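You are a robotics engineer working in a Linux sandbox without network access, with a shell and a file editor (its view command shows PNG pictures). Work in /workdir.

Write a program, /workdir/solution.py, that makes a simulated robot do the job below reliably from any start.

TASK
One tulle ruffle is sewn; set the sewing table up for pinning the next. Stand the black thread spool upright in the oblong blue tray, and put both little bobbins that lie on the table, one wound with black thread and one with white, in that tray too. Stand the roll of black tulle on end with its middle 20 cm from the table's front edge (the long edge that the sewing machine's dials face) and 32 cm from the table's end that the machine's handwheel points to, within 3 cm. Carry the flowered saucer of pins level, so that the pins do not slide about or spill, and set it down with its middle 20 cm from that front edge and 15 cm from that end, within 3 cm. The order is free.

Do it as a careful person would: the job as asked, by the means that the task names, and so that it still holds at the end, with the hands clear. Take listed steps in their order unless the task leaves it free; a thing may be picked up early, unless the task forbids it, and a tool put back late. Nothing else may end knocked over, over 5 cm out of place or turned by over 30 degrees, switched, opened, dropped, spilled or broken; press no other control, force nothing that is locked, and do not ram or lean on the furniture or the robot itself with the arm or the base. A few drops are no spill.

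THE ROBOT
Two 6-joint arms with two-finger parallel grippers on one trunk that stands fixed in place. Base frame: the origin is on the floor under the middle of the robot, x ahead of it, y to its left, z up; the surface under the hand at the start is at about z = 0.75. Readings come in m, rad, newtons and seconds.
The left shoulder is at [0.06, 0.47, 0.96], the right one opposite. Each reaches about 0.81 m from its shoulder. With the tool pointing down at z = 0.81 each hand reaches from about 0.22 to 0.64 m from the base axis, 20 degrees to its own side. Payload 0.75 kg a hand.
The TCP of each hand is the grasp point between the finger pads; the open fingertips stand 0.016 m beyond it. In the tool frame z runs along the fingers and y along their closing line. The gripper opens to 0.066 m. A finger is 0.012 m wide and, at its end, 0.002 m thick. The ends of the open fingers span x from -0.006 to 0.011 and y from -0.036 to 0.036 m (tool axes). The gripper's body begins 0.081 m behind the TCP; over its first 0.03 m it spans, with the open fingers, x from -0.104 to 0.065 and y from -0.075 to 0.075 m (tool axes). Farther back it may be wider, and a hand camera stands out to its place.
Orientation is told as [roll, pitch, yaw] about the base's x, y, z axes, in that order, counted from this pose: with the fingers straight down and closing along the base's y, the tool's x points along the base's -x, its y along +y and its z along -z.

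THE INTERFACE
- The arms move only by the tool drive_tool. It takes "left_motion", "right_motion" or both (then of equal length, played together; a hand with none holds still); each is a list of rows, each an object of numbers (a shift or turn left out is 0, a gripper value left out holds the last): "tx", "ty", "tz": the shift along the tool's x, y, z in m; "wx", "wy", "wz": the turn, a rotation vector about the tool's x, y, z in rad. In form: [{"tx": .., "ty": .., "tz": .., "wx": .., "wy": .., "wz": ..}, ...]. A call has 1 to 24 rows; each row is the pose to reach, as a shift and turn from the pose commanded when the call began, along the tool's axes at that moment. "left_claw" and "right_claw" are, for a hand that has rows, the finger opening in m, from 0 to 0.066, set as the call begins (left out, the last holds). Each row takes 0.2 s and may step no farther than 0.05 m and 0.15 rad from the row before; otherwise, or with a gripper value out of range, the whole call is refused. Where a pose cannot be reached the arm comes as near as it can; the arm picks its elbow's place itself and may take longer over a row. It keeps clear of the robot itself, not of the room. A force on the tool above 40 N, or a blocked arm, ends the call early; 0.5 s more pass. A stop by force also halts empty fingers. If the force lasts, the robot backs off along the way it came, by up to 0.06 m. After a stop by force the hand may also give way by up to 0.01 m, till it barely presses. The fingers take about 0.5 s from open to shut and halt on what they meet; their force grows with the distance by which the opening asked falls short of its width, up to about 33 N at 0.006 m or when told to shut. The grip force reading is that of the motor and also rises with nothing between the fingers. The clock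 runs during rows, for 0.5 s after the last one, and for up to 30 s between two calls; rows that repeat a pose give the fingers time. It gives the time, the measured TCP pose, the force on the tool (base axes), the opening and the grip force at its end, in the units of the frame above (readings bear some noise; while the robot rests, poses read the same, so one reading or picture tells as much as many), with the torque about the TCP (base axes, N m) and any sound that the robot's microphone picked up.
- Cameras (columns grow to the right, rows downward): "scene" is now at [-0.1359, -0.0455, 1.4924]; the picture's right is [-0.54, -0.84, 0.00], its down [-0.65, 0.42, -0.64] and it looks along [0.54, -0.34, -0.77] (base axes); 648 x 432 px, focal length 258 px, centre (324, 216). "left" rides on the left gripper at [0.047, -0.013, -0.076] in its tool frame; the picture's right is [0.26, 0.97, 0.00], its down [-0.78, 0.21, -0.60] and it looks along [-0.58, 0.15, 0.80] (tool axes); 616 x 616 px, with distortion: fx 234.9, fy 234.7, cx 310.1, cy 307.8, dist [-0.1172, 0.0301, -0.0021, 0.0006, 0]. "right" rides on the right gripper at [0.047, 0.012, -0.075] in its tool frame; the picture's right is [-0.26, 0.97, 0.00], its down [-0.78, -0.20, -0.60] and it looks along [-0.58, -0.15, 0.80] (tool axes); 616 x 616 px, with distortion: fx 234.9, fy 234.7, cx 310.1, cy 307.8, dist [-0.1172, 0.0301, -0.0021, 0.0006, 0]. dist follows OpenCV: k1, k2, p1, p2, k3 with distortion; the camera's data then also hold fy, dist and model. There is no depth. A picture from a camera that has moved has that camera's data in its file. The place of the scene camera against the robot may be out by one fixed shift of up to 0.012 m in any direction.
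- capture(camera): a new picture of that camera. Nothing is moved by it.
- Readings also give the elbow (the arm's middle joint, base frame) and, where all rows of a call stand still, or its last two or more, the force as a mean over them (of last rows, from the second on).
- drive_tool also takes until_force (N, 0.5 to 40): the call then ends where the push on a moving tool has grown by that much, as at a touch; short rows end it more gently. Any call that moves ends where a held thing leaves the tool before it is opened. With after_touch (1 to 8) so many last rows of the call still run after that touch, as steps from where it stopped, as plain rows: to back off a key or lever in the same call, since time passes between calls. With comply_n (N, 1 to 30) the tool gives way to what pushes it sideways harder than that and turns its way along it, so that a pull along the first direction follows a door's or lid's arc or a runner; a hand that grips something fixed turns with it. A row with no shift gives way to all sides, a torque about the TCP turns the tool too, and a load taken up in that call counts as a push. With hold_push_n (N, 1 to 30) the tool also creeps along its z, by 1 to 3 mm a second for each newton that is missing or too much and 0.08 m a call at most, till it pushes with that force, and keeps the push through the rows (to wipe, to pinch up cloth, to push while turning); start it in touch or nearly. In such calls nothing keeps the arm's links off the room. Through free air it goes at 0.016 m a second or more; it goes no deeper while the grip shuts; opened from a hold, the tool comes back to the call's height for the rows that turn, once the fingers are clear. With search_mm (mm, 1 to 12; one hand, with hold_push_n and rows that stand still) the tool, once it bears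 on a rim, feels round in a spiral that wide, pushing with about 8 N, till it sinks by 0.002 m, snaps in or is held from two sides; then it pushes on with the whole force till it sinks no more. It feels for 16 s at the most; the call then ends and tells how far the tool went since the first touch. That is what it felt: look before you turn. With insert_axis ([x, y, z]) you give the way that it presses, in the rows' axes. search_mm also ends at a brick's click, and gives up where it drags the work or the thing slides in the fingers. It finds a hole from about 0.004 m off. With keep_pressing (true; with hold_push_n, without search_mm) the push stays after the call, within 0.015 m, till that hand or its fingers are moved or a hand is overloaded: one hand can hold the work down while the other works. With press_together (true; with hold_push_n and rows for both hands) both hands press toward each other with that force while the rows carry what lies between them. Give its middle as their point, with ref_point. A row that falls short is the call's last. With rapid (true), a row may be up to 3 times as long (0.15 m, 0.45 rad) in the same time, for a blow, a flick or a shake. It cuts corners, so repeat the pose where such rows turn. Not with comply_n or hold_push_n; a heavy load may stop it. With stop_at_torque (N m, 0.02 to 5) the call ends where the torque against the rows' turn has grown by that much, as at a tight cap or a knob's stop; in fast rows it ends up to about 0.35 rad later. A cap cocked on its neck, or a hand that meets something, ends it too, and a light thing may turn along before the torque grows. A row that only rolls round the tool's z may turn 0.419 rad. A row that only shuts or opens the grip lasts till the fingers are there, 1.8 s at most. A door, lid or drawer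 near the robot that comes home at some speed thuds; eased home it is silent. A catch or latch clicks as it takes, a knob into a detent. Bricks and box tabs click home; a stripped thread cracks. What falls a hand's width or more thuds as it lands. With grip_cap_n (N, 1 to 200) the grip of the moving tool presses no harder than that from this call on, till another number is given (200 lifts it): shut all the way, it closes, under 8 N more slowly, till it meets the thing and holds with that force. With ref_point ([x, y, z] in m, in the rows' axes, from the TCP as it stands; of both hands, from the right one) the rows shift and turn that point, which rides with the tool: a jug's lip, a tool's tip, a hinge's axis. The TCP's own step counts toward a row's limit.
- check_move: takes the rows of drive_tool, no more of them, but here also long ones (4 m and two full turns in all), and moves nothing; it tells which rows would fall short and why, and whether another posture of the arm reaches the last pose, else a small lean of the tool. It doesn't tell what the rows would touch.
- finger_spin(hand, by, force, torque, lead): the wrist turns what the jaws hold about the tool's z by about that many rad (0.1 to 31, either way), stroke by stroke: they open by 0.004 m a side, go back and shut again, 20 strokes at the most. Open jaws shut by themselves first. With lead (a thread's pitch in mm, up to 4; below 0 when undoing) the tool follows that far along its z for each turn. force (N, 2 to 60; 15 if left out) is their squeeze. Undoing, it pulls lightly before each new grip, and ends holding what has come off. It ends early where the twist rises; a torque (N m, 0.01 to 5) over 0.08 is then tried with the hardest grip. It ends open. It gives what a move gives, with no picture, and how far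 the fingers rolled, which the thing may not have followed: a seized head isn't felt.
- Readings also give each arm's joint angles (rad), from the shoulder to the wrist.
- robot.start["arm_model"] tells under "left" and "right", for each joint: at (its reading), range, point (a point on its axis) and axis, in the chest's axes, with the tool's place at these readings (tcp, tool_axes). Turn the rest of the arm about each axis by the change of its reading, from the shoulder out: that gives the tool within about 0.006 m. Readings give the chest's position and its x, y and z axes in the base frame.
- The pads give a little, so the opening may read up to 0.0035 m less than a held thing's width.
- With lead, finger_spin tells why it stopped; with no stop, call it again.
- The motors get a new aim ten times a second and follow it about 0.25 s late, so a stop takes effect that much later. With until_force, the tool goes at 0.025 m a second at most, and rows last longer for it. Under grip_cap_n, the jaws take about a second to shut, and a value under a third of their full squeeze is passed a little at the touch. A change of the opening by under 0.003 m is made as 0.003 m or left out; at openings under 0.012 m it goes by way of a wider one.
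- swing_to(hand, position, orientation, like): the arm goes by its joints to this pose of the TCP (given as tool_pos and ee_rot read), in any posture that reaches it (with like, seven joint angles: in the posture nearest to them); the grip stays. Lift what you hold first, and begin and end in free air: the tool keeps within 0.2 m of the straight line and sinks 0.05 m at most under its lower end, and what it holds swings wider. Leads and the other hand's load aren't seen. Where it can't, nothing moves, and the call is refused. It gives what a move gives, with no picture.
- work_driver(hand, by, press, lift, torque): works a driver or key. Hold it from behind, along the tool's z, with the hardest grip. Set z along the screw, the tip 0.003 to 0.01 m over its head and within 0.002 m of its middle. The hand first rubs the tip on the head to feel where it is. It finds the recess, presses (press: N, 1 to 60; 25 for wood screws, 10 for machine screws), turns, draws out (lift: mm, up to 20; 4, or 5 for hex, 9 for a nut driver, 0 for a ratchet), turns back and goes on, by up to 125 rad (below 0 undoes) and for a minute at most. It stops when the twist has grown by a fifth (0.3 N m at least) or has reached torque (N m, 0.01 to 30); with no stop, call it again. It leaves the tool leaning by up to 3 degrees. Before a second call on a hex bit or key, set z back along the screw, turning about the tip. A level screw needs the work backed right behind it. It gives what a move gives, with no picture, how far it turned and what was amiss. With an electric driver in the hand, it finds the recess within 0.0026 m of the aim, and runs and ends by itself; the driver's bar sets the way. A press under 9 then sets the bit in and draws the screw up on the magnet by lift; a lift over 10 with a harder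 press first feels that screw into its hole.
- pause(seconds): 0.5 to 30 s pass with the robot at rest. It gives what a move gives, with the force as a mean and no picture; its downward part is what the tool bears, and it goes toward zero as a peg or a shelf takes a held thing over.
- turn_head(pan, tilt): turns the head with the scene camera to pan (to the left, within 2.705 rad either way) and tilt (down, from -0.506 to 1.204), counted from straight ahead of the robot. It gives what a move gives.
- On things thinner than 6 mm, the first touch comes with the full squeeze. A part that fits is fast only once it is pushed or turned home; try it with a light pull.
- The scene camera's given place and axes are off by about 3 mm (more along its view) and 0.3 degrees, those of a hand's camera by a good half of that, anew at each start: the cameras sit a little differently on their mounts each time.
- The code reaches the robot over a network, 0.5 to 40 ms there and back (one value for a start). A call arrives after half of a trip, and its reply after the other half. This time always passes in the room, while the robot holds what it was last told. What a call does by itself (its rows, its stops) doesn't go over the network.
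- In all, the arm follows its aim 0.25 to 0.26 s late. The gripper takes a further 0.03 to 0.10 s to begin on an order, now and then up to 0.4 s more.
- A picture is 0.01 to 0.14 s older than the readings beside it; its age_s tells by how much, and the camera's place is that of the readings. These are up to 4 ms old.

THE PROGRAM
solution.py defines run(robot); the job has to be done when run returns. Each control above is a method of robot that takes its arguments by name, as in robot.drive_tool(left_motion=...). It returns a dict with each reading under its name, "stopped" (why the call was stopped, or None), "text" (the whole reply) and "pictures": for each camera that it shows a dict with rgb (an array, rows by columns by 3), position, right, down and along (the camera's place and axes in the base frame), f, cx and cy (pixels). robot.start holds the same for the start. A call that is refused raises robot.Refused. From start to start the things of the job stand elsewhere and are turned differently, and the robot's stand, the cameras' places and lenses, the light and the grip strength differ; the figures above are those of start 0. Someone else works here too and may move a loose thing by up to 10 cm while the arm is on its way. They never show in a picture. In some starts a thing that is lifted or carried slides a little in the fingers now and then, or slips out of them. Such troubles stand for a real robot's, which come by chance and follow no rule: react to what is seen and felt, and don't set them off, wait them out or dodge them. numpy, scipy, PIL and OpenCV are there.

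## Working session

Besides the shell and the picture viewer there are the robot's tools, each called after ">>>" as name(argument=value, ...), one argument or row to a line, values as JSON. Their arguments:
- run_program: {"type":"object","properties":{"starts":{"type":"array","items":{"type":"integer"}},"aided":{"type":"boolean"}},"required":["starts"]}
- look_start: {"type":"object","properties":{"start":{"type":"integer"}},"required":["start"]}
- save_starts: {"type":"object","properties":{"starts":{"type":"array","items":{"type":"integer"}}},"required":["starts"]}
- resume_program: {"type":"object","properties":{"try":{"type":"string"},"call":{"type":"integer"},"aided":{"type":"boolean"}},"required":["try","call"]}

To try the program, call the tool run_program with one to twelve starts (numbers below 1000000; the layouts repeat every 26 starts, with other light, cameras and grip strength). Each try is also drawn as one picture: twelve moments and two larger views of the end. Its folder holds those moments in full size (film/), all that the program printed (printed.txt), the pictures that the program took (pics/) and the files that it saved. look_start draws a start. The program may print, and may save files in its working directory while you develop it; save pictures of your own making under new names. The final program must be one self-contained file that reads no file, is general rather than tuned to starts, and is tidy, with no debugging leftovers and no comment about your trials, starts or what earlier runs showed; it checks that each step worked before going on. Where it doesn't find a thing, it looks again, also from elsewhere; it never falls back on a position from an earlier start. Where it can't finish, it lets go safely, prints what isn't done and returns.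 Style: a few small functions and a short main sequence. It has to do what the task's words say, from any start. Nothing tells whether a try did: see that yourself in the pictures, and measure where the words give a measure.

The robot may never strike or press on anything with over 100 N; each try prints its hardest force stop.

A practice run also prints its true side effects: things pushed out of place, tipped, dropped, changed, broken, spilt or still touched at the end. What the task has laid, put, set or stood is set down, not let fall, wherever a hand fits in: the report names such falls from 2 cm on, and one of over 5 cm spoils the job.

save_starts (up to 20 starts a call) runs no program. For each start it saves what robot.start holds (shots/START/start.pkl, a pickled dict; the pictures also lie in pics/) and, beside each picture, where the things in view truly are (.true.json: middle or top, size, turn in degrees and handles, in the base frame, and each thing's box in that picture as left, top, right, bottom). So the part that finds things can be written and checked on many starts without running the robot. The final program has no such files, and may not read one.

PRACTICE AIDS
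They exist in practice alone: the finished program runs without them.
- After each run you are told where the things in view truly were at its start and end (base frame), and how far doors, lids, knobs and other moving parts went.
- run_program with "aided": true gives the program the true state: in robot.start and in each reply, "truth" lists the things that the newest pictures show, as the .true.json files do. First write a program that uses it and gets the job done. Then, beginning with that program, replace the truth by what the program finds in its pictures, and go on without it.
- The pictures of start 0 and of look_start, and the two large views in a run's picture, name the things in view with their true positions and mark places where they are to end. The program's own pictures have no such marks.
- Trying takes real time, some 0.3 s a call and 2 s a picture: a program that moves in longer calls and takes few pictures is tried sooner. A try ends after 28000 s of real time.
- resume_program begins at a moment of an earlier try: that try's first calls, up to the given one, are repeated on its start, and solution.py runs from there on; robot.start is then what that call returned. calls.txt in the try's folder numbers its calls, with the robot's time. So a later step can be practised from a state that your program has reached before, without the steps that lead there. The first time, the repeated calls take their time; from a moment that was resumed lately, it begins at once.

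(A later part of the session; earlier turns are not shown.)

>>> run_program(
  starts=[77,78,80,81,82,83,85,87,88,94,98,102],
  aided=true,
)

```text
start 77: the program ran to its end; ended at 1416 s after 649 calls; force stops 0; side effects: none; picture: runs/020_start77/film.png
truly, at the start (base frame, m): thread spool middle [0.226, 0.082, 0.777], turned -45.0 degrees; bobbin tray top [0.34, 0.04, 0.752], turned -22.0 degrees; wound bobbin middle [0.23, -0.153, 0.756], turned -154.0 degrees; tulle roll middle [0.49, -0.326, 0.83], turned 131.0 degrees; sewing table front strip top [0.26, 0.298, 0.75], turned -90.0 degrees; flowered saucer middle [0.671, -0.364, 0.764], turned 126.0 degrees; bobbin tray middle [0.34, 0.04, 0.758], turned -22.0 degrees; gathered tulle ruffle middle [0.543, -0.029, 0.78], its own corners [[0.497, -0.117, 0.751], [0.504, 0.058, 0.786], [0.504, 0.068, 0.812], [0.496, -0.09, 0.816]], 44% lying open; thread spool middle [0.31, 0.248, 0.777], turned -90.0 degrees; reverse lever middle [0.776, 0.061, 0.976], slid to -0.0 (shut 0.0, open 0.012); speed slider middle [0.78, 0.005, 0.959], slid to 0.022 (shut 0.022, open 0.044); stitch length dial middle [0.773, -0.131, 0.971], turned to 60.0 degrees (shut 0.0, open 180.0); start stop button middle [0.782, 0.133, 0.973], slid to -0.0 (shut 0.0, open 0.002)
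truly, at the end (base frame, m): thread spool middle [0.226, 0.082, 0.777], turned -45.0 degrees; bobbin tray top [0.34, 0.04, 0.752], turned -22.0 degrees; wound bobbin middle [0.325, 0.009, 0.76], turned 15.0 degrees; tulle roll middle [0.318, -0.203, 0.83], turned 124.0 degrees; sewing table front strip top [0.26, 0.298, 0.75], turned -90.0 degrees; flowered saucer middle [0.307, -0.375, 0.764], turned 171.0 degrees; sewing pin middle [0.295, -0.387, 0.757], turned -48.0 degrees; sewing pin middle [0.284, -0.384, 0.757], turned -62.0 degrees; sewing pin middle [0.293, -0.379, 0.757], turned 142.0 degrees; sewing pin middle [0.3, -0.38, 0.757], turned 135.0 degrees; sewing pin middle [0.294, -0.365, 0.757], turned -57.0 degrees; sewing pin middle [0.301, -0.365, 0.757], turned 129.0 degrees; sewing pin middle [0.302, -0.361, 0.757], turned 129.0 degrees; thread spool middle [0.31, 0.248, 0.777], turned -90.0 degrees
truly, parts that move: reverse lever slides from 0 (shut) to 12 (open) mm: -0 at the start, -0 to -0 on the way, -0 at the end; speed slider slides from 22 (shut) to 44 (open) mm: 22 at the start, 22 to 22 on the way, 22 at the end; stitch length dial turns from 0 (shut) to 180 (open) degrees: 60 at the start, 60 to 60 on the way, 60 at the end; start stop button slides from 0 (shut) to 2 (open) mm: -0 at the start, -0 to -0 on the way, -0 at the end; accessory drawer slides from 0 (shut) to 48 (open) mm: 0 at the start, 0 to 0 on the way, 0 at the end; stitch pattern dial turns from 0 (shut) to 180 (open) degrees: 0 at the start, 0 to 0 on the way, 0 at the end; bobbin cover slides from 0 (shut) to 34 (open) mm: 0 at the start, 0 to 0 on the way, 0 at the end; power switch turns from -14 (shut) to 14 (open) degrees: 14 at the start, 14 to 14 on the way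, 14 at the end
#84 Setback: the bobbin is not where it was
#109 Setback: the bobbin is not where it was
#114 Setback: no hand gets at the bobbin
#161 Setback: no bobbin or spool was found for the tray
#207 Setback: no bobbin or spool was found for the tray
#253 Setback: no bobbin or spool was found for the tray
#299 Setback: no bobbin or spool was found for the tray
#411 Setback: no bobbin or spool was found for the tray
#457 Setback: no bobbin or spool was found for the tray
#486 Setback: the spool is not where it was
#519 Setback: the spool is not where it was
#569 Setback: no bobbin or spool was found for the tray
#597 Setback: the spool is not where it was
#646 Setback: no bobbin or spool was found for the tray
#649 Not done: bobbins and spool into the tray

start 78: the program ran to its end; ended at 511 s after 270 calls; force stops 0; side effects: none; picture: runs/020_start78/film.png
truly, at the start (base frame, m): thread spool middle [0.33, 0.141, 0.777], turned -8.0 degrees; bobbin tray top [0.439, -0.02, 0.752], turned 34.0 degrees; wound bobbin middle [0.418, -0.25, 0.756], turned -112.0 degrees; wound bobbin middle [0.253, -0.046, 0.756], turned -179.0 degrees; tulle roll middle [0.615, -0.394, 0.83], turned -14.0 degrees; sewing table front strip top [0.36, 0.248, 0.75], turned -90.0 degrees; flowered saucer middle [0.759, -0.386, 0.764], turned -89.0 degrees; bobbin tray middle [0.439, -0.02, 0.758], turned 34.0 degrees; thread spool middle [0.41, 0.198, 0.777], turned -90.0 degrees; gathered tulle ruffle middle [0.643, -0.08, 0.78], its own corners [[0.597, -0.168, 0.751], [0.604, 0.008, 0.786], [0.604, 0.018, 0.812], [0.596, -0.14, 0.816]], 44% lying open
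truly, at the end (base frame, m): thread spool middle [0.435, -0.031, 0.781], turned -21.0 degrees; bobbin tray top [0.439, -0.02, 0.752], turned 33.0 degrees; wound bobbin middle [0.462, -0.028, 0.76], turned -121.0 degrees; wound bobbin middle [0.422, 0.003, 0.76], turned -114.0 degrees; tulle roll middle [0.423, -0.25, 0.83], turned -1.0 degrees; sewing table front strip top [0.36, 0.248, 0.75], turned -90.0 degrees; flowered saucer middle [0.421, -0.433, 0.764], turned -51.0 degrees
truly, parts that move: accessory drawer slides from 0 (shut) to 48 (open) mm: 0 at the start, 0 to 0 on the way, 0 at the end; stitch pattern dial turns from 0 (shut) to 180 (open) degrees: 0 at the start, 0 to 0 on the way, 0 at the end; reverse lever slides from 0 (shut) to 12 (open) mm: -0 at the start, -0 to -0 on the way, -0 at the end; start stop button slides from 0 (shut) to 2 (open) mm: -0 at the start, -0 to -0 on the way, -0 at the end; speed slider slides from 22 (shut) to 44 (open) mm: 22 at the start, 22 to 22 on the way, 22 at the end; thread tension wheel turns from -50 (shut) to 50 (open) degrees: -0 at the start, -0 to -0 on the way, -0 at the end; needle bar slides from -1 (shut) to 27 (open) mm: 0.1 at the start, 0.1 to 0.1 on the way, 0.1 at the end; stitch length dial turns from 0 (shut) to 180 (open) degrees: 60 at the start, 60 to 60 on the way, 60 at the end
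#59 Setback: the bobbin is not where it was
#78 Setback: the bobbin is not where it was
#97 Setback: the bobbin is not where it was
#116 Setback: the bobbin is not where it was

start 80: the program ran to its end; ended at 319 s after 183 calls; force stops 0; side effects: none; picture: runs/020_start80/film.png
truly, at the start (base frame, m): thread spool middle [0.304, 0.094, 0.777], turned 143.0 degrees; bobbin tray top [0.327, 0.0, 0.752], turned 88.0 degrees; wound bobbin middle [0.245, -0.02, 0.756], turned -165.0 degrees; wound bobbin middle [0.33, -0.108, 0.756], turned -171.0 degrees; tulle roll middle [0.562, -0.309, 0.83], turned -97.0 degrees; sewing table front strip top [0.26, 0.298, 0.75], turned -90.0 degrees; flowered saucer middle [0.732, -0.278, 0.764], turned -90.0 degrees; bobbin tray middle [0.327, 0.0, 0.758], turned 88.0 degrees; gathered tulle ruffle middle [0.543, -0.029, 0.78], its own corners [[0.497, -0.117, 0.751], [0.504, 0.058, 0.786], [0.504, 0.068, 0.812], [0.496, -0.09, 0.816]], 44% lying open; thread spool middle [0.31, 0.248, 0.777], turned -90.0 degrees; reverse lever middle [0.776, 0.061, 0.976], slid to -0.0 (shut 0.0, open 0.012); speed slider middle [0.78, 0.005, 0.959], slid to 0.022 (shut 0.022, open 0.044); stitch length dial middle [0.773, -0.131, 0.971], turned to 60.0 degrees (shut 0.0, open 180.0); start stop button middle [0.782, 0.133, 0.973], slid to -0.0 (shut 0.0, open 0.002); stitch pattern dial middle [0.772, -0.134, 0.873], turned to 0.0 degrees (shut 0.0, open 180.0)
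truly, at the end (base frame, m): thread spool middle [0.324, 0.013, 0.781], turned 142.0 degrees; bobbin tray top [0.324, 0.003, 0.752], turned 88.0 degrees; wound bobbin middle [0.293, 0.004, 0.76], turned -171.0 degrees; wound bobbin middle [0.346, -0.011, 0.76], turned -141.0 degrees; tulle roll middle [0.325, -0.197, 0.83], turned -89.0 degrees; sewing table front strip top [0.26, 0.298, 0.75], turned -90.0 degrees; flowered saucer middle [0.317, -0.373, 0.764], turned -63.0 degrees; sewing pin middle [0.319, -0.35, 0.757], turned -14.0 degrees; thread spool middle [0.31, 0.248, 0.777], turned -90.0 degrees; sewing machine plug middle [0.45, -0.515, 0.668], turned 0.0 degrees
truly, parts that move: reverse lever slides from 0 (shut) to 12 (open) mm: -0 at the start, -0 to -0 on the way, -0 at the end; speed slider slides from 22 (shut) to 44 (open) mm: 22 at the start, 22 to 22 on the way, 22 at the end; stitch length dial turns from 0 (shut) to 180 (open) degrees: 60 at the start, 60 to 60 on the way, 60 at the end; start stop button slides from 0 (shut) to 2 (open) mm: -0 at the start, -0 to -0 on the way, -0 at the end; stitch pattern dial turns from 0 (shut) to 180 (open) degrees: 0 at the start, 0 to 0 on the way, 0 at the end; accessory drawer slides from 0 (shut) to 48 (open) mm: 0 at the start, 0 to 0 on the way, 0 at the end; starch spray trigger turns from 0 (shut) to 22 (open) degrees: -0 at the start, -0 to -0 on the way, -0 at the end; bobbin winder slides from 0 (shut) to 8 (open) mm: 0 at the start, 0 to 0 on the way, 0 at the end

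start 81: the program ran to its end; ended at 447 s after 261 calls; force stops 0; side effects: tulle roll black tipped; picture: runs/020_start81/film.png
truly, at the start (base frame, m): thread spool middle [0.434, 0.188, 0.777], turned 101.0 degrees; bobbin tray top [0.286, 0.224, 0.752], turned -159.0 degrees; wound bobbin middle [0.26, 0.023, 0.756], turned 123.0 degrees; wound bobbin middle [0.372, -0.044, 0.756], turned 61.0 degrees; tulle roll middle [0.531, -0.204, 0.83], turned 143.0 degrees; sewing table front strip top [0.31, 0.398, 0.75], turned -90.0 degrees; flowered saucer middle [0.707, -0.242, 0.764], turned 125.0 degrees; bobbin tray middle [0.286, 0.224, 0.758], turned -159.0 degrees; thread spool middle [0.36, 0.348, 0.777], turned -90.0 degrees; gathered tulle ruffle middle [0.593, 0.07, 0.78], its own corners [[0.547, -0.018, 0.751], [0.554, 0.158, 0.786], [0.554, 0.168, 0.812], [0.546, 0.01, 0.816]], 44% lying open
truly, at the end (base frame, m): thread spool middle [0.268, 0.209, 0.781], turned 59.0 degrees; bobbin tray top [0.275, 0.22, 0.752], turned -159.0 degrees; wound bobbin middle [0.29, 0.189, 0.76], turned 143.0 degrees; wound bobbin middle [0.266, 0.245, 0.76], turned 2.0 degrees; tulle roll middle [0.251, -0.375, 0.791], turned 144.0 degrees; sewing table front strip top [0.31, 0.398, 0.75], turned -90.0 degrees; flowered saucer middle [0.366, -0.27, 0.764], turned 148.0 degrees; thread spool middle [0.36, 0.348, 0.777], turned -90.0 degrees; sewing pin middle [0.351, -0.276, 0.757], turned -71.0 degrees; sewing pin middle [0.342, -0.268, 0.757], turned -85.0 degrees; sewing pin middle [0.365, -0.272, 0.757], turned -76.0 degrees; sewing pin middle [0.358, -0.271, 0.757], turned 111.0 degrees; sewing pin middle [0.352, -0.268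, 0.757], turned 118.0 degrees; sewing pin middle [0.358, -0.255, 0.757], turned -80.0 degrees; sewing pin middle [0.365, -0.258, 0.757], turned 105.0 degrees; sewing pin middle [0.367, -0.254, 0.757], turned 105.0 degrees
truly, parts that move: accessory drawer slides from 0 (shut) to 48 (open) mm: 0 at the start, 0 to 0 on the way, 0 at the end; stitch pattern dial turns from 0 (shut) to 180 (open) degrees: 0 at the start, 0 to 0 on the way, 0 at the end; stitch length dial turns from 0 (shut) to 180 (open) degrees: 60 at the start, 60 to 60 on the way, 60 at the end; starch spray trigger turns from 0 (shut) to 22 (open) degrees: -0 at the start, -0 to -0 on the way, -0 at the end; handwheel turns from 0 (shut) to 360 (open) degrees: -0 at the start, -0 to -0 on the way, -0 at the end; power switch turns from -14 (shut) to 14 (open) degrees: 14 at the start, 14 to 14 on the way, 14 at the end; starch spray trigger turns from 0 (shut) to 22 (open) degrees: -0 at the start, -0 to -0 on the way, -0 at the end; starch spray trigger turns from 0 (shut) to 22 (open) degrees: -0 at the start, -0 to -0 on the way, -0 at the end
#22 Setback: the bobbin is not where it was
#145 Setback: the roll is not where it was
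#151 Setback: no hand gets the roll to its place
#157 Setback: no hand gets the roll to its place
#163 Setback: no hand gets the roll to its place
#169 Setback: the roll was not found
#175 Setback: no hand gets the roll to its place
#181 Setback: no hand gets the roll to its place
#223 Setback: no hand gets the roll to its place
#229 Setback: no hand gets the roll to its place
#235 Setback: no hand gets the roll to its place
#241 Setback: no hand gets the roll to its place
#247 Setback: the roll was not found
#253 Setback: no hand gets the roll to its place
#259 Setback: no hand gets the roll to its place
#261 Not done: roll to its place

start 82: the program ran to its end; ended at 332 s after 187 calls; force stops 0; side effects: none; picture: runs/020_start82/film.png
truly, at the start (base frame, m): thread spool middle [0.313, 0.188, 0.777], turned 22.0 degrees; bobbin tray top [0.284, 0.045, 0.752], turned -10.0 degrees; wound bobbin middle [0.419, -0.204, 0.756], turned 2.0 degrees; wound bobbin middle [0.369, 0.03, 0.756], turned 177.0 degrees; tulle roll middle [0.609, -0.298, 0.83], turned -76.0 degrees; sewing table front strip top [0.31, 0.298, 0.75], turned -90.0 degrees; flowered saucer middle [0.752, -0.289, 0.764], turned -93.0 degrees; bobbin tray middle [0.284, 0.045, 0.758], turned -10.0 degrees; thread spool middle [0.36, 0.248, 0.777], turned -90.0 degrees; gathered tulle ruffle middle [0.593, -0.03, 0.78], its own corners [[0.547, -0.118, 0.751], [0.554, 0.058, 0.786], [0.554, 0.068, 0.812], [0.546, -0.09, 0.816]], 44% lying open
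truly, at the end (base frame, m): thread spool middle [0.303, 0.052, 0.781], turned 20.0 degrees; bobbin tray top [0.29, 0.043, 0.752], turned -10.0 degrees; wound bobbin middle [0.286, 0.019, 0.76], turned 42.0 degrees; wound bobbin middle [0.294, 0.083, 0.76], turned 98.0 degrees; tulle roll middle [0.362, -0.2, 0.83], turned -60.0 degrees; sewing table front strip top [0.31, 0.298, 0.75], turned -90.0 degrees; flowered saucer middle [0.363, -0.374, 0.764], turned -65.0 degrees; thread spool middle [0.36, 0.248, 0.777], turned -90.0 degrees
truly, parts that move: stitch pattern dial turns from 0 (shut) to 180 (open) degrees: 0 at the start, 0 to 0 on the way, 0 at the end; stitch length dial turns from 0 (shut) to 180 (open) degrees: 60 at the start, 60 to 60 on the way, 60 at the end; power switch turns from -14 (shut) to 14 (open) degrees: 14 at the start, 14 to 14 on the way, 14 at the end; handwheel turns from 0 (shut) to 360 (open) degrees: -0 at the start, -0 to -0 on the way, -0 at the end; starch spray trigger turns from 0 (shut) to 22 (open) degrees: -0 at the start, -0 to -0 on the way, -0 at the end; starch spray trigger turns from 0 (shut) to 22 (open) degrees: -0 at the start, -0 to -0 on the way, -0 at the end; starch spray trigger turns from 0 (shut) to 22 (open) degrees: -0 at the start, -0 to -0 on the way, -0 at the end

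start 83: the program ran to its end; ended at 305 s after 175 calls; force stops 0; side effects: none; picture: runs/020_start83/film.png
truly, at the start (base frame, m): thread spool middle [0.435, 0.217, 0.777], turned -161.0 degrees; bobbin tray top [0.322, 0.211, 0.752], turned 7.0 degrees; wound bobbin middle [0.26, 0.057, 0.756], turned -80.0 degrees; wound bobbin middle [0.277, 0.014, 0.756], turned 127.0 degrees; tulle roll middle [0.54, -0.24, 0.83], turned -90.0 degrees; sewing table front strip top [0.31, 0.398, 0.75], turned -90.0 degrees; flowered saucer middle [0.7, -0.288, 0.764], turned -34.0 degrees; bobbin tray middle [0.322, 0.211, 0.758], turned 7.0 degrees; gathered tulle ruffle middle [0.593, 0.07, 0.78], its own corners [[0.547, -0.018, 0.751], [0.554, 0.158, 0.786], [0.554, 0.168, 0.812], [0.546, 0.01, 0.816]], 44% lying open; thread spool middle [0.36, 0.348, 0.777], turned -90.0 degrees; reverse lever middle [0.826, 0.161, 0.976], slid to -0.0 (shut 0.0, open 0.012); speed slider middle [0.83, 0.105, 0.959], slid to 0.022 (shut 0.022, open 0.044); start stop button middle [0.832, 0.233, 0.973], slid to -0.0 (shut 0.0, open 0.002)
truly, at the end (base frame, m): thread spool middle [0.336, 0.218, 0.781], turned -160.0 degrees; bobbin tray top [0.329, 0.216, 0.752], turned 8.0 degrees; wound bobbin middle [0.324, 0.245, 0.76], turned -149.0 degrees; wound bobbin middle [0.331, 0.187, 0.76], turned 76.0 degrees; tulle roll middle [0.374, -0.101, 0.83], turned -68.0 degrees; sewing table front strip top [0.31, 0.398, 0.75], turned -90.0 degrees; flowered saucer middle [0.37, -0.279, 0.764], turned -6.0 degrees; thread spool middle [0.36, 0.348, 0.777], turned -90.0 degrees; sewing pin middle [0.356, -0.289, 0.757], turned -78.0 degrees; sewing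 pin middle [0.363, -0.289, 0.757], turned -85.0 degrees; sewing pin middle [0.376, -0.294, 0.757], turned -48.0 degrees; sewing pin middle [0.376, -0.29, 0.757], turned -48.0 degrees; sewing pin middle [0.359, -0.284, 0.757], turned 97.0 degrees; sewing pin middle [0.383, -0.289, 0.757], turned 127.0 degrees; sewing pin middle [0.349, -0.272, 0.757], turned 47.0 degrees; sewing pin middle [0.369, -0.278, 0.757], turned 131.0 degrees
truly, parts that move: reverse lever slides from 0 (shut) to 12 (open) mm: -0 at the start, -0 to -0 on the way, -0 at the end; speed slider slides from 22 (shut) to 44 (open) mm: 22 at the start, 22 to 22 on the way, 22 at the end; start stop button slides from 0 (shut) to 2 (open) mm: -0 at the start, -0 to -0 on the way, -0 at the end; accessory drawer slides from 0 (shut) to 48 (open) mm: 0 at the start, 0 to 0 on the way, 0 at the end; bobbin cover slides from 0 (shut) to 34 (open) mm: 0 at the start, 0 to 0 on the way, 0 at the end; starch spray trigger turns from 0 (shut) to 22 (open) degrees: -0 at the start, -0 to -0 on the way, -0 at the end; stitch length dial turns from 0 (shut) to 180 (open) degrees: 60 at the start, 60 to 60 on the way, 60 at the end; power switch turns from -14 (shut) to 14 (open) degrees: 14 at the start, 14 to 14 on the way, 14 at the end

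start 85: the program ran to its end; ended at 499 s after 257 calls; force stops 0; side effects: none; picture: runs/020_start85/film.png
truly, at the start (base frame, m): thread spool middle [0.404, 0.234, 0.777], turned 5.0 degrees; bobbin tray top [0.37, 0.068, 0.752], turned -90.0 degrees; wound bobbin middle [0.406, 0.129, 0.756], turned -26.0 degrees; wound bobbin middle [0.227, -0.028, 0.756], turned -133.0 degrees; tulle roll middle [0.531, -0.308, 0.83], turned -94.0 degrees; sewing table front strip top [0.31, 0.348, 0.75], turned -90.0 degrees; flowered saucer middle [0.709, -0.284, 0.764], turned -106.0 degrees; bobbin tray middle [0.37, 0.068, 0.758], turned -90.0 degrees; thread spool middle [0.36, 0.298, 0.777], turned -90.0 degrees; gathered tulle ruffle middle [0.593, 0.02, 0.78], its own corners [[0.547, -0.068, 0.751], [0.554, 0.108, 0.786], [0.554, 0.118, 0.812], [0.546, -0.04, 0.816]], 44% lying open
truly, at the end (base frame, m): thread spool middle [0.369, 0.085, 0.781], turned -24.0 degrees; bobbin tray top [0.367, 0.075, 0.752], turned -90.0 degrees; wound bobbin middle [0.336, 0.077, 0.76], turned 63.0 degrees; wound bobbin middle [0.398, 0.071, 0.76], turned -125.0 degrees; tulle roll middle [0.365, -0.154, 0.83], turned -75.0 degrees; sewing table front strip top [0.31, 0.348, 0.75], turned -90.0 degrees; flowered saucer middle [0.37, -0.315, 0.764], turned -77.0 degrees; sewing pin middle [0.358, -0.313, 0.757], turned -157.0 degrees; thread spool middle [0.36, 0.298, 0.777], turned -90.0 degrees; sewing pin middle [0.356, -0.306, 0.757], turned -152.0 degrees; sewing pin middle [0.363, -0.308, 0.757], turned 24.0 degrees; sewing pin middle [0.37, -0.296, 0.757], turned -23.0 degrees; sewing pin middle [0.381, -0.296, 0.757], turned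 149.0 degrees; sewing machine plug middle [0.5, -0.465, 0.668], turned 0.0 degrees
truly, parts that move: speed slider slides from 22 (shut) to 44 (open) mm: 22 at the start, 22 to 22 on the way, 22 at the end; accessory drawer slides from 0 (shut) to 48 (open) mm: 0 at the start, 0 to 0 on the way, 0 at the end; reverse lever slides from 0 (shut) to 12 (open) mm: -0 at the start, -0 to -0 on the way, -0 at the end; start stop button slides from 0 (shut) to 2 (open) mm: -0 at the start, -0 to -0 on the way, -0 at the end; bobbin cover slides from 0 (shut) to 34 (open) mm: 0 at the start, 0 to 0 on the way, 0 at the end; stitch length dial turns from 0 (shut) to 180 (open) degrees: 60 at the start, 60 to 60 on the way, 60 at the end; stitch pattern dial turns from 0 (shut) to 180 (open) degrees: 0 at the start, 0 to 0 on the way, 0 at the end; power switch turns from -14 (shut) to 14 (open) degrees: 14 at the start, 14 to 14 on the way, 14 at the end
#62 Setback: the bobbin is not where it was
#83 Setback: the bobbin is not where it was
#109 Setback: the bobbin is not where it was

start 87: the program ran to its end; ended at 329 s after 183 calls; force stops 0; side effects: none; picture: runs/020_start87/film.png
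truly, at the start (base frame, m): thread spool middle [0.352, 0.184, 0.777], turned -130.0 degrees; bobbin tray top [0.256, 0.07, 0.752], turned -5.0 degrees; wound bobbin middle [0.326, 0.001, 0.756], turned 84.0 degrees; wound bobbin middle [0.226, -0.08, 0.756], turned -151.0 degrees; tulle roll middle [0.482, -0.276, 0.83], turned -134.0 degrees; sewing table front strip top [0.26, 0.348, 0.75], turned -90.0 degrees; flowered saucer middle [0.664, -0.264, 0.764], turned -85.0 degrees; bobbin tray middle [0.256, 0.07, 0.758], turned -5.0 degrees; thread spool middle [0.31, 0.298, 0.777], turned -90.0 degrees; gathered tulle ruffle middle [0.543, 0.021, 0.78], its own corners [[0.497, -0.067, 0.751], [0.504, 0.108, 0.786], [0.504, 0.118, 0.812], [0.496, -0.04, 0.816]], 44% lying open; starch spray trigger middle [0.852, -0.361, 0.94], turned to -0.0 degrees (shut 0.0, open 22.0); oil bottle cap middle [0.851, -0.319, 0.883], turned -148.0 degrees; stitch length dial middle [0.773, -0.081, 0.971], turned to 60.0 degrees (shut 0.0, open 180.0)
truly, at the end (base frame, m): thread spool middle [0.252, 0.066, 0.781], turned -166.0 degrees; bobbin tray top [0.256, 0.07, 0.752], turned -5.0 degrees; wound bobbin middle [0.261, 0.098, 0.76], turned 1.0 degrees; wound bobbin middle [0.267, 0.049, 0.76], turned 180.0 degrees; tulle roll middle [0.314, -0.153, 0.83], turned -131.0 degrees; sewing table front strip top [0.26, 0.348, 0.75], turned -90.0 degrees; flowered saucer middle [0.317, -0.316, 0.764], turned -38.0 degrees; sewing pin middle [0.314, -0.331, 0.757], turned -81.0 degrees; sewing pin middle [0.317, -0.328, 0.757], turned -81.0 degrees; sewing pin middle [0.324, -0.331, 0.757], turned 93.0 degrees; sewing pin middle [0.306, -0.321, 0.757], turned -118.0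 degrees; sewing pin middle [0.3, -0.316, 0.757], turned -111.0 degrees; sewing pin middle [0.331, -0.319, 0.757], turned -69.0 degrees; sewing pin middle [0.325, -0.315, 0.757], turned -75.0 degrees; sewing pin middle [0.306, -0.313, 0.757], turned 64.0 degrees; thread spool middle [0.31, 0.298, 0.777], turned -90.0 degrees
truly, parts that move: starch spray trigger turns from 0 (shut) to 22 (open) degrees: -0 at the start, -0 to -0 on the way, -0 at the end; stitch length dial turns from 0 (shut) to 180 (open) degrees: 60 at the start, 60 to 60 on the way, 60 at the end; stitch pattern dial turns from 0 (shut) to 180 (open) degrees: 0 at the start, 0 to 0 on the way, 0 at the end; accessory drawer slides from 0 (shut) to 48 (open) mm: 0 at the start, 0 to 0 on the way, 0 at the end; start stop button slides from 0 (shut) to 2 (open) mm: -0 at the start, -0 to -0 on the way, -0 at the end; reverse lever slides from 0 (shut) to 12 (open) mm: -0 at the start, -0 to -0 on the way, -0 at the end; bobbin cover slides from 0 (shut) to 34 (open) mm: 0 at the start, 0 to 0 on the way, 0 at the end; handwheel turns from 0 (shut) to 360 (open) degrees: -0 at the start, -0 to -0 on the way, -0 at the end

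start 88: the program ran to its end; ended at 329 s after 172 calls; force stops 0; side effects: none; picture: runs/020_start88/film.png
truly, at the start (base frame, m): thread spool middle [0.345, 0.177, 0.777], turned 57.0 degrees; bobbin tray top [0.254, 0.097, 0.752], turned 155.0 degrees; wound bobbin middle [0.259, -0.069, 0.756], turned -139.0 degrees; wound bobbin middle [0.385, -0.115, 0.756], turned -100.0 degrees; tulle roll middle [0.544, -0.27, 0.83], turned -107.0 degrees; sewing table front strip top [0.31, 0.348, 0.75], turned -90.0 degrees; flowered saucer middle [0.713, -0.314, 0.764], turned 43.0 degrees; bobbin tray middle [0.254, 0.097, 0.758], turned 155.0 degrees; gathered tulle ruffle middle [0.593, 0.021, 0.78], its own corners [[0.547, -0.067, 0.751], [0.554, 0.108, 0.786], [0.554, 0.118, 0.812], [0.546, -0.04, 0.816]], 44% lying open; thread spool middle [0.36, 0.298, 0.777], turned -90.0 degrees
truly, at the end (base frame, m): thread spool middle [0.24, 0.1, 0.781], turned 39.0 degrees; bobbin tray top [0.249, 0.101, 0.752], turned 155.0 degrees; wound bobbin middle [0.264, 0.12, 0.76], turned -134.0 degrees; wound bobbin middle [0.244, 0.073, 0.76], turned -52.0 degrees; tulle roll middle [0.367, -0.151, 0.83], turned -84.0 degrees; sewing table front strip top [0.31, 0.348, 0.75], turned -90.0 degrees; flowered saucer middle [0.371, -0.321, 0.764], turned 70.0 degrees; thread spool middle [0.36, 0.298, 0.777], turned -90.0 degrees; sewing machine plug middle [0.5, -0.465, 0.668], turned 0.0 degrees
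truly, parts that move: stitch pattern dial turns from 0 (shut) to 180 (open) degrees: 0 at the start, 0 to 0 on the way, 0 at the end; stitch length dial turns from 0 (shut) to 180 (open) degrees: 60 at the start, 60 to 60 on the way, 60 at the end; starch spray trigger turns from 0 (shut) to 22 (open) degrees: -0 at the start, -0 to -0 on the way, -0 at the end; handwheel turns from 0 (shut) to 360 (open) degrees: -0 at the start, -0 to -0 on the way, -0 at the end; starch spray trigger turns from 0 (shut) to 22 (open) degrees: -0 at the start, -0 to -0 on the way, -0 at the end; starch spray trigger turns from 0 (shut) to 22 (open) degrees: -0 at the start, -0 to -0 on the way, -0 at the end; power switch turns from -14 (shut) to 14 (open) degrees: 14 at the start, 14 to 14 on the way, 14 at the end

start 94: the program ran to its end; ended at 407 s after 212 calls; force stops 0; side effects: none; picture: runs/020_start94/film.png
truly, at the start (base frame, m): thread spool middle [0.339, 0.185, 0.777], turned 56.0 degrees; bobbin tray top [0.339, 0.084, 0.752], turned -93.0 degrees; wound bobbin middle [0.226, 0.08, 0.756], turned 5.0 degrees; wound bobbin middle [0.304, -0.006, 0.756], turned 176.0 degrees; tulle roll middle [0.53, -0.294, 0.83], turned 30.0 degrees; sewing table front strip top [0.26, 0.348, 0.75], turned -90.0 degrees; flowered saucer middle [0.731, -0.228, 0.764], turned -90.0 degrees; bobbin tray middle [0.339, 0.084, 0.758], turned -93.0 degrees; thread spool middle [0.31, 0.298, 0.777], turned -90.0 degrees; gathered tulle ruffle middle [0.543, 0.02, 0.78], its own corners [[0.497, -0.068, 0.751], [0.504, 0.108, 0.786], [0.504, 0.118, 0.812], [0.496, -0.04, 0.816]], 44% lying open; stitch length dial middle [0.773, -0.081, 0.971],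 turned to 60.0 degrees (shut 0.0, open 180.0); stitch pattern dial middle [0.772, -0.084, 0.873], turned to 0.0 degrees (shut 0.0, open 180.0); power switch middle [0.808, -0.154, 0.861], turned to 14.0 degrees (shut -14.0, open 14.0); reverse lever middle [0.776, 0.111, 0.976], slid to -0.0 (shut 0.0, open 0.012); bobbin winder middle [0.817, -0.112, 1.029], slid to 0.0 (shut 0.0, open 0.008); speed slider middle [0.78, 0.055, 0.959], slid to 0.022 (shut 0.022, open 0.044)
truly, at the end (base frame, m): thread spool middle [0.355, 0.082, 0.781], turned 40.0 degrees; bobbin tray top [0.342, 0.08, 0.752], turned -94.0 degrees; wound bobbin middle [0.374, 0.069, 0.76], turned 30.0 degrees; wound bobbin middle [0.316, 0.08, 0.76], turned -152.0 degrees; tulle roll middle [0.322, -0.152, 0.83], turned 44.0 degrees; sewing table front strip top [0.26, 0.348, 0.75], turned -90.0 degrees; flowered saucer middle [0.316, -0.318, 0.764], turned -63.0 degrees; sewing pin middle [0.309, -0.331, 0.757], turned -108.0 degrees; sewing pin middle [0.312, -0.329, 0.757], turned -107.0 degrees; sewing pin middle [0.306, -0.318, 0.757], turned -144.0 degrees; thread spool middle [0.31, 0.298, 0.777], turned -90.0 degrees; sewing pin middle [0.302, -0.312, 0.757], turned -137.0 degrees; sewing pin middle [0.319, -0.317, 0.757], turned 72.0 degrees; sewing pin middle [0.309, -0.311, 0.757], turned 38.0 degrees; sewing pin middle [0.313, -0.297, 0.757], turned -11.0 degrees; sewing pin middle [0.323, -0.295, 0.757], turned 161.0 degrees
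truly, parts that move: stitch length dial turns from 0 (shut) to 180 (open) degrees: 60 at the start, 60 to 60 on the way, 60 at the end; stitch pattern dial turns from 0 (shut) to 180 (open) degrees: 0 at the start, 0 to 0 on the way, 0 at the end; power switch turns from -14 (shut) to 14 (open) degrees: 14 at the start, 14 to 14 on the way, 14 at the end; reverse lever slides from 0 (shut) to 12 (open) mm: -0 at the start, -0 to -0 on the way, -0 at the end; bobbin winder slides from 0 (shut) to 8 (open) mm: 0 at the start, 0 to 0 on the way, 0 at the end; speed slider slides from 22 (shut) to 44 (open) mm: 22 at the start, 22 to 22 on the way, 22 at the end; accessory drawer slides from 0 (shut) to 48 (open) mm: 0 at the start, 0 to 0 on the way, 0 at the end; start stop button slides from 0 (shut) to 2 (open) mm: -0 at the start, -0 to -0 on the way, -0 at the end

start 98: the program ran to its end; ended at 304 s after 168 calls; force stops 0; side effects: none; picture: runs/020_start98/film.png
truly, at the start (base frame, m): thread spool middle [0.361, 0.282, 0.777], turned -163.0 degrees; bobbin tray top [0.268, 0.146, 0.752], turned 55.0 degrees; wound bobbin middle [0.327, -0.021, 0.756], turned -56.0 degrees; wound bobbin middle [0.37, -0.021, 0.756], turned 113.0 degrees; tulle roll middle [0.539, -0.223, 0.83], turned -105.0 degrees; sewing table front strip top [0.31, 0.398, 0.75], turned -90.0 degrees; flowered saucer middle [0.718, -0.276, 0.764], turned 53.0 degrees; bobbin tray middle [0.268, 0.146, 0.758], turned 55.0 degrees; gathered tulle ruffle middle [0.593, 0.07, 0.78], its own corners [[0.547, -0.018, 0.751], [0.554, 0.158, 0.786], [0.554, 0.168, 0.812], [0.546, 0.01, 0.816]], 44% lying open; thread spool middle [0.36, 0.348, 0.777],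 turned -90.0 degrees
truly, at the end (base frame, m): thread spool middle [0.263, 0.134, 0.781], turned 148.0 degrees; bobbin tray top [0.268, 0.146, 0.752], turned 55.0 degrees; wound bobbin middle [0.291, 0.129, 0.76], turned -55.0 degrees; wound bobbin middle [0.256, 0.164, 0.76], turned 28.0 degrees; tulle roll middle [0.372, -0.1, 0.83], turned -81.0 degrees; sewing table front strip top [0.31, 0.398, 0.75], turned -90.0 degrees; flowered saucer middle [0.368, -0.259, 0.764], turned 84.0 degrees; thread spool middle [0.36, 0.348, 0.777], turned -90.0 degrees; sewing pin middle [0.35, -0.276, 0.757], turned -51.0 degrees; sewing pin middle [0.36, -0.279, 0.757], turned 137.0 degrees; sewing pin middle [0.372, -0.269, 0.757], turned -173.0 degrees; sewing pin middle [0.378, -0.273, 0.757], turned 11.0 degrees; sewing pin middle [0.366, -0.258, 0.757], turned -141.0 degrees; sewing pin middle [0.378, -0.265, 0.757], turned 5.0 degrees; sewing pin middle [0.356, -0.247, 0.757], turned -136.0 degrees; sewing pin middle [0.363, -0.252, 0.757], turned 47.0 degrees
truly, parts that move: stitch length dial turns from 0 (shut) to 180 (open) degrees: 60 at the start, 60 to 60 on the way, 60 at the end; starch spray trigger turns from 0 (shut) to 22 (open) degrees: -0 at the start, -0 to -0 on the way, -0 at the end; power switch turns from -14 (shut) to 14 (open) degrees: 14 at the start, 14 to 14 on the way, 14 at the end; stitch pattern dial turns from 0 (shut) to 180 (open) degrees: 0 at the start, 0 to 0 on the way, 0 at the end; bobbin winder slides from 0 (shut) to 8 (open) mm: 0 at the start, 0 to 0 on the way, 0 at the end; handwheel turns from 0 (shut) to 360 (open) degrees: -0 at the start, -0 to -0 on the way, -0 at the end; starch spray trigger turns from 0 (shut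) to 22 (open) degrees: -0 at the start, -0 to -0 on the way, -0 at the end; starch spray trigger turns from 0 (shut) to 22 (open) degrees: -0 at the start, -0 to -0 on the way, -0 at the end

start 102: the program ran to its end; ended at 318 s after 172 calls; force stops 0; side effects: none; picture: runs/020_start102/film.png
truly, at the start (base frame, m): thread spool middle [0.39, 0.138, 0.777], turned 117.0 degrees; bobbin tray top [0.289, 0.027, 0.752], turned 145.0 degrees; wound bobbin middle [0.355, -0.145, 0.756], turned 158.0 degrees; wound bobbin middle [0.268, -0.144, 0.756], turned 26.0 degrees; tulle roll middle [0.553, -0.303, 0.83], turned -126.0 degrees; sewing table front strip top [0.31, 0.298, 0.75], turned -90.0 degrees; flowered saucer middle [0.734, -0.347, 0.764], turned 170.0 degrees; bobbin tray middle [0.289, 0.027, 0.758], turned 145.0 degrees; gathered tulle ruffle middle [0.593, -0.03, 0.78], its own corners [[0.547, -0.118, 0.751], [0.554, 0.058, 0.786], [0.554, 0.068, 0.812], [0.546, -0.09, 0.816]], 44% lying open; thread spool middle [0.36, 0.248, 0.777], turned -90.0 degrees
truly, at the end (base frame, m): thread spool middle [0.277, 0.028, 0.781], turned 116.0 degrees; bobbin tray top [0.289, 0.027, 0.752], turned 145.0 degrees; wound bobbin middle [0.306, 0.053, 0.76], turned -138.0 degrees; wound bobbin middle [0.272, 0.003, 0.76], turned 78.0 degrees; tulle roll middle [0.368, -0.191, 0.83], turned -101.0 degrees; sewing table front strip top [0.31, 0.298, 0.75], turned -90.0 degrees; flowered saucer middle [0.364, -0.367, 0.764], turned -159.0 degrees; thread spool middle [0.36, 0.248, 0.777], turned -90.0 degrees
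truly, parts that move: accessory drawer slides from 0 (shut) to 48 (open) mm: 0 at the start, 0 to 0 on the way, 0 at the end; reverse lever slides from 0 (shut) to 12 (open) mm: -0 at the start, -0 to -0 on the way, -0 at the end; start stop button slides from 0 (shut) to 2 (open) mm: -0 at the start, -0 to -0 on the way, -0 at the end; stitch length dial turns from 0 (shut) to 180 (open) degrees: 60 at the start, 60 to 60 on the way, 60 at the end; stitch pattern dial turns from 0 (shut) to 180 (open) degrees: 0 at the start, 0 to 0 on the way, 0 at the end; starch spray trigger turns from 0 (shut) to 22 (open) degrees: -0 at the start, -0 to -0 on the way, -0 at the end; handwheel turns from 0 (shut) to 360 (open) degrees: -0 at the start, -0 to -0 on the way, -0 at the end; starch spray trigger turns from 0 (shut) to 22 (open) degrees: -0 at the start, -0 to -0 on the way, -0 at the end
```

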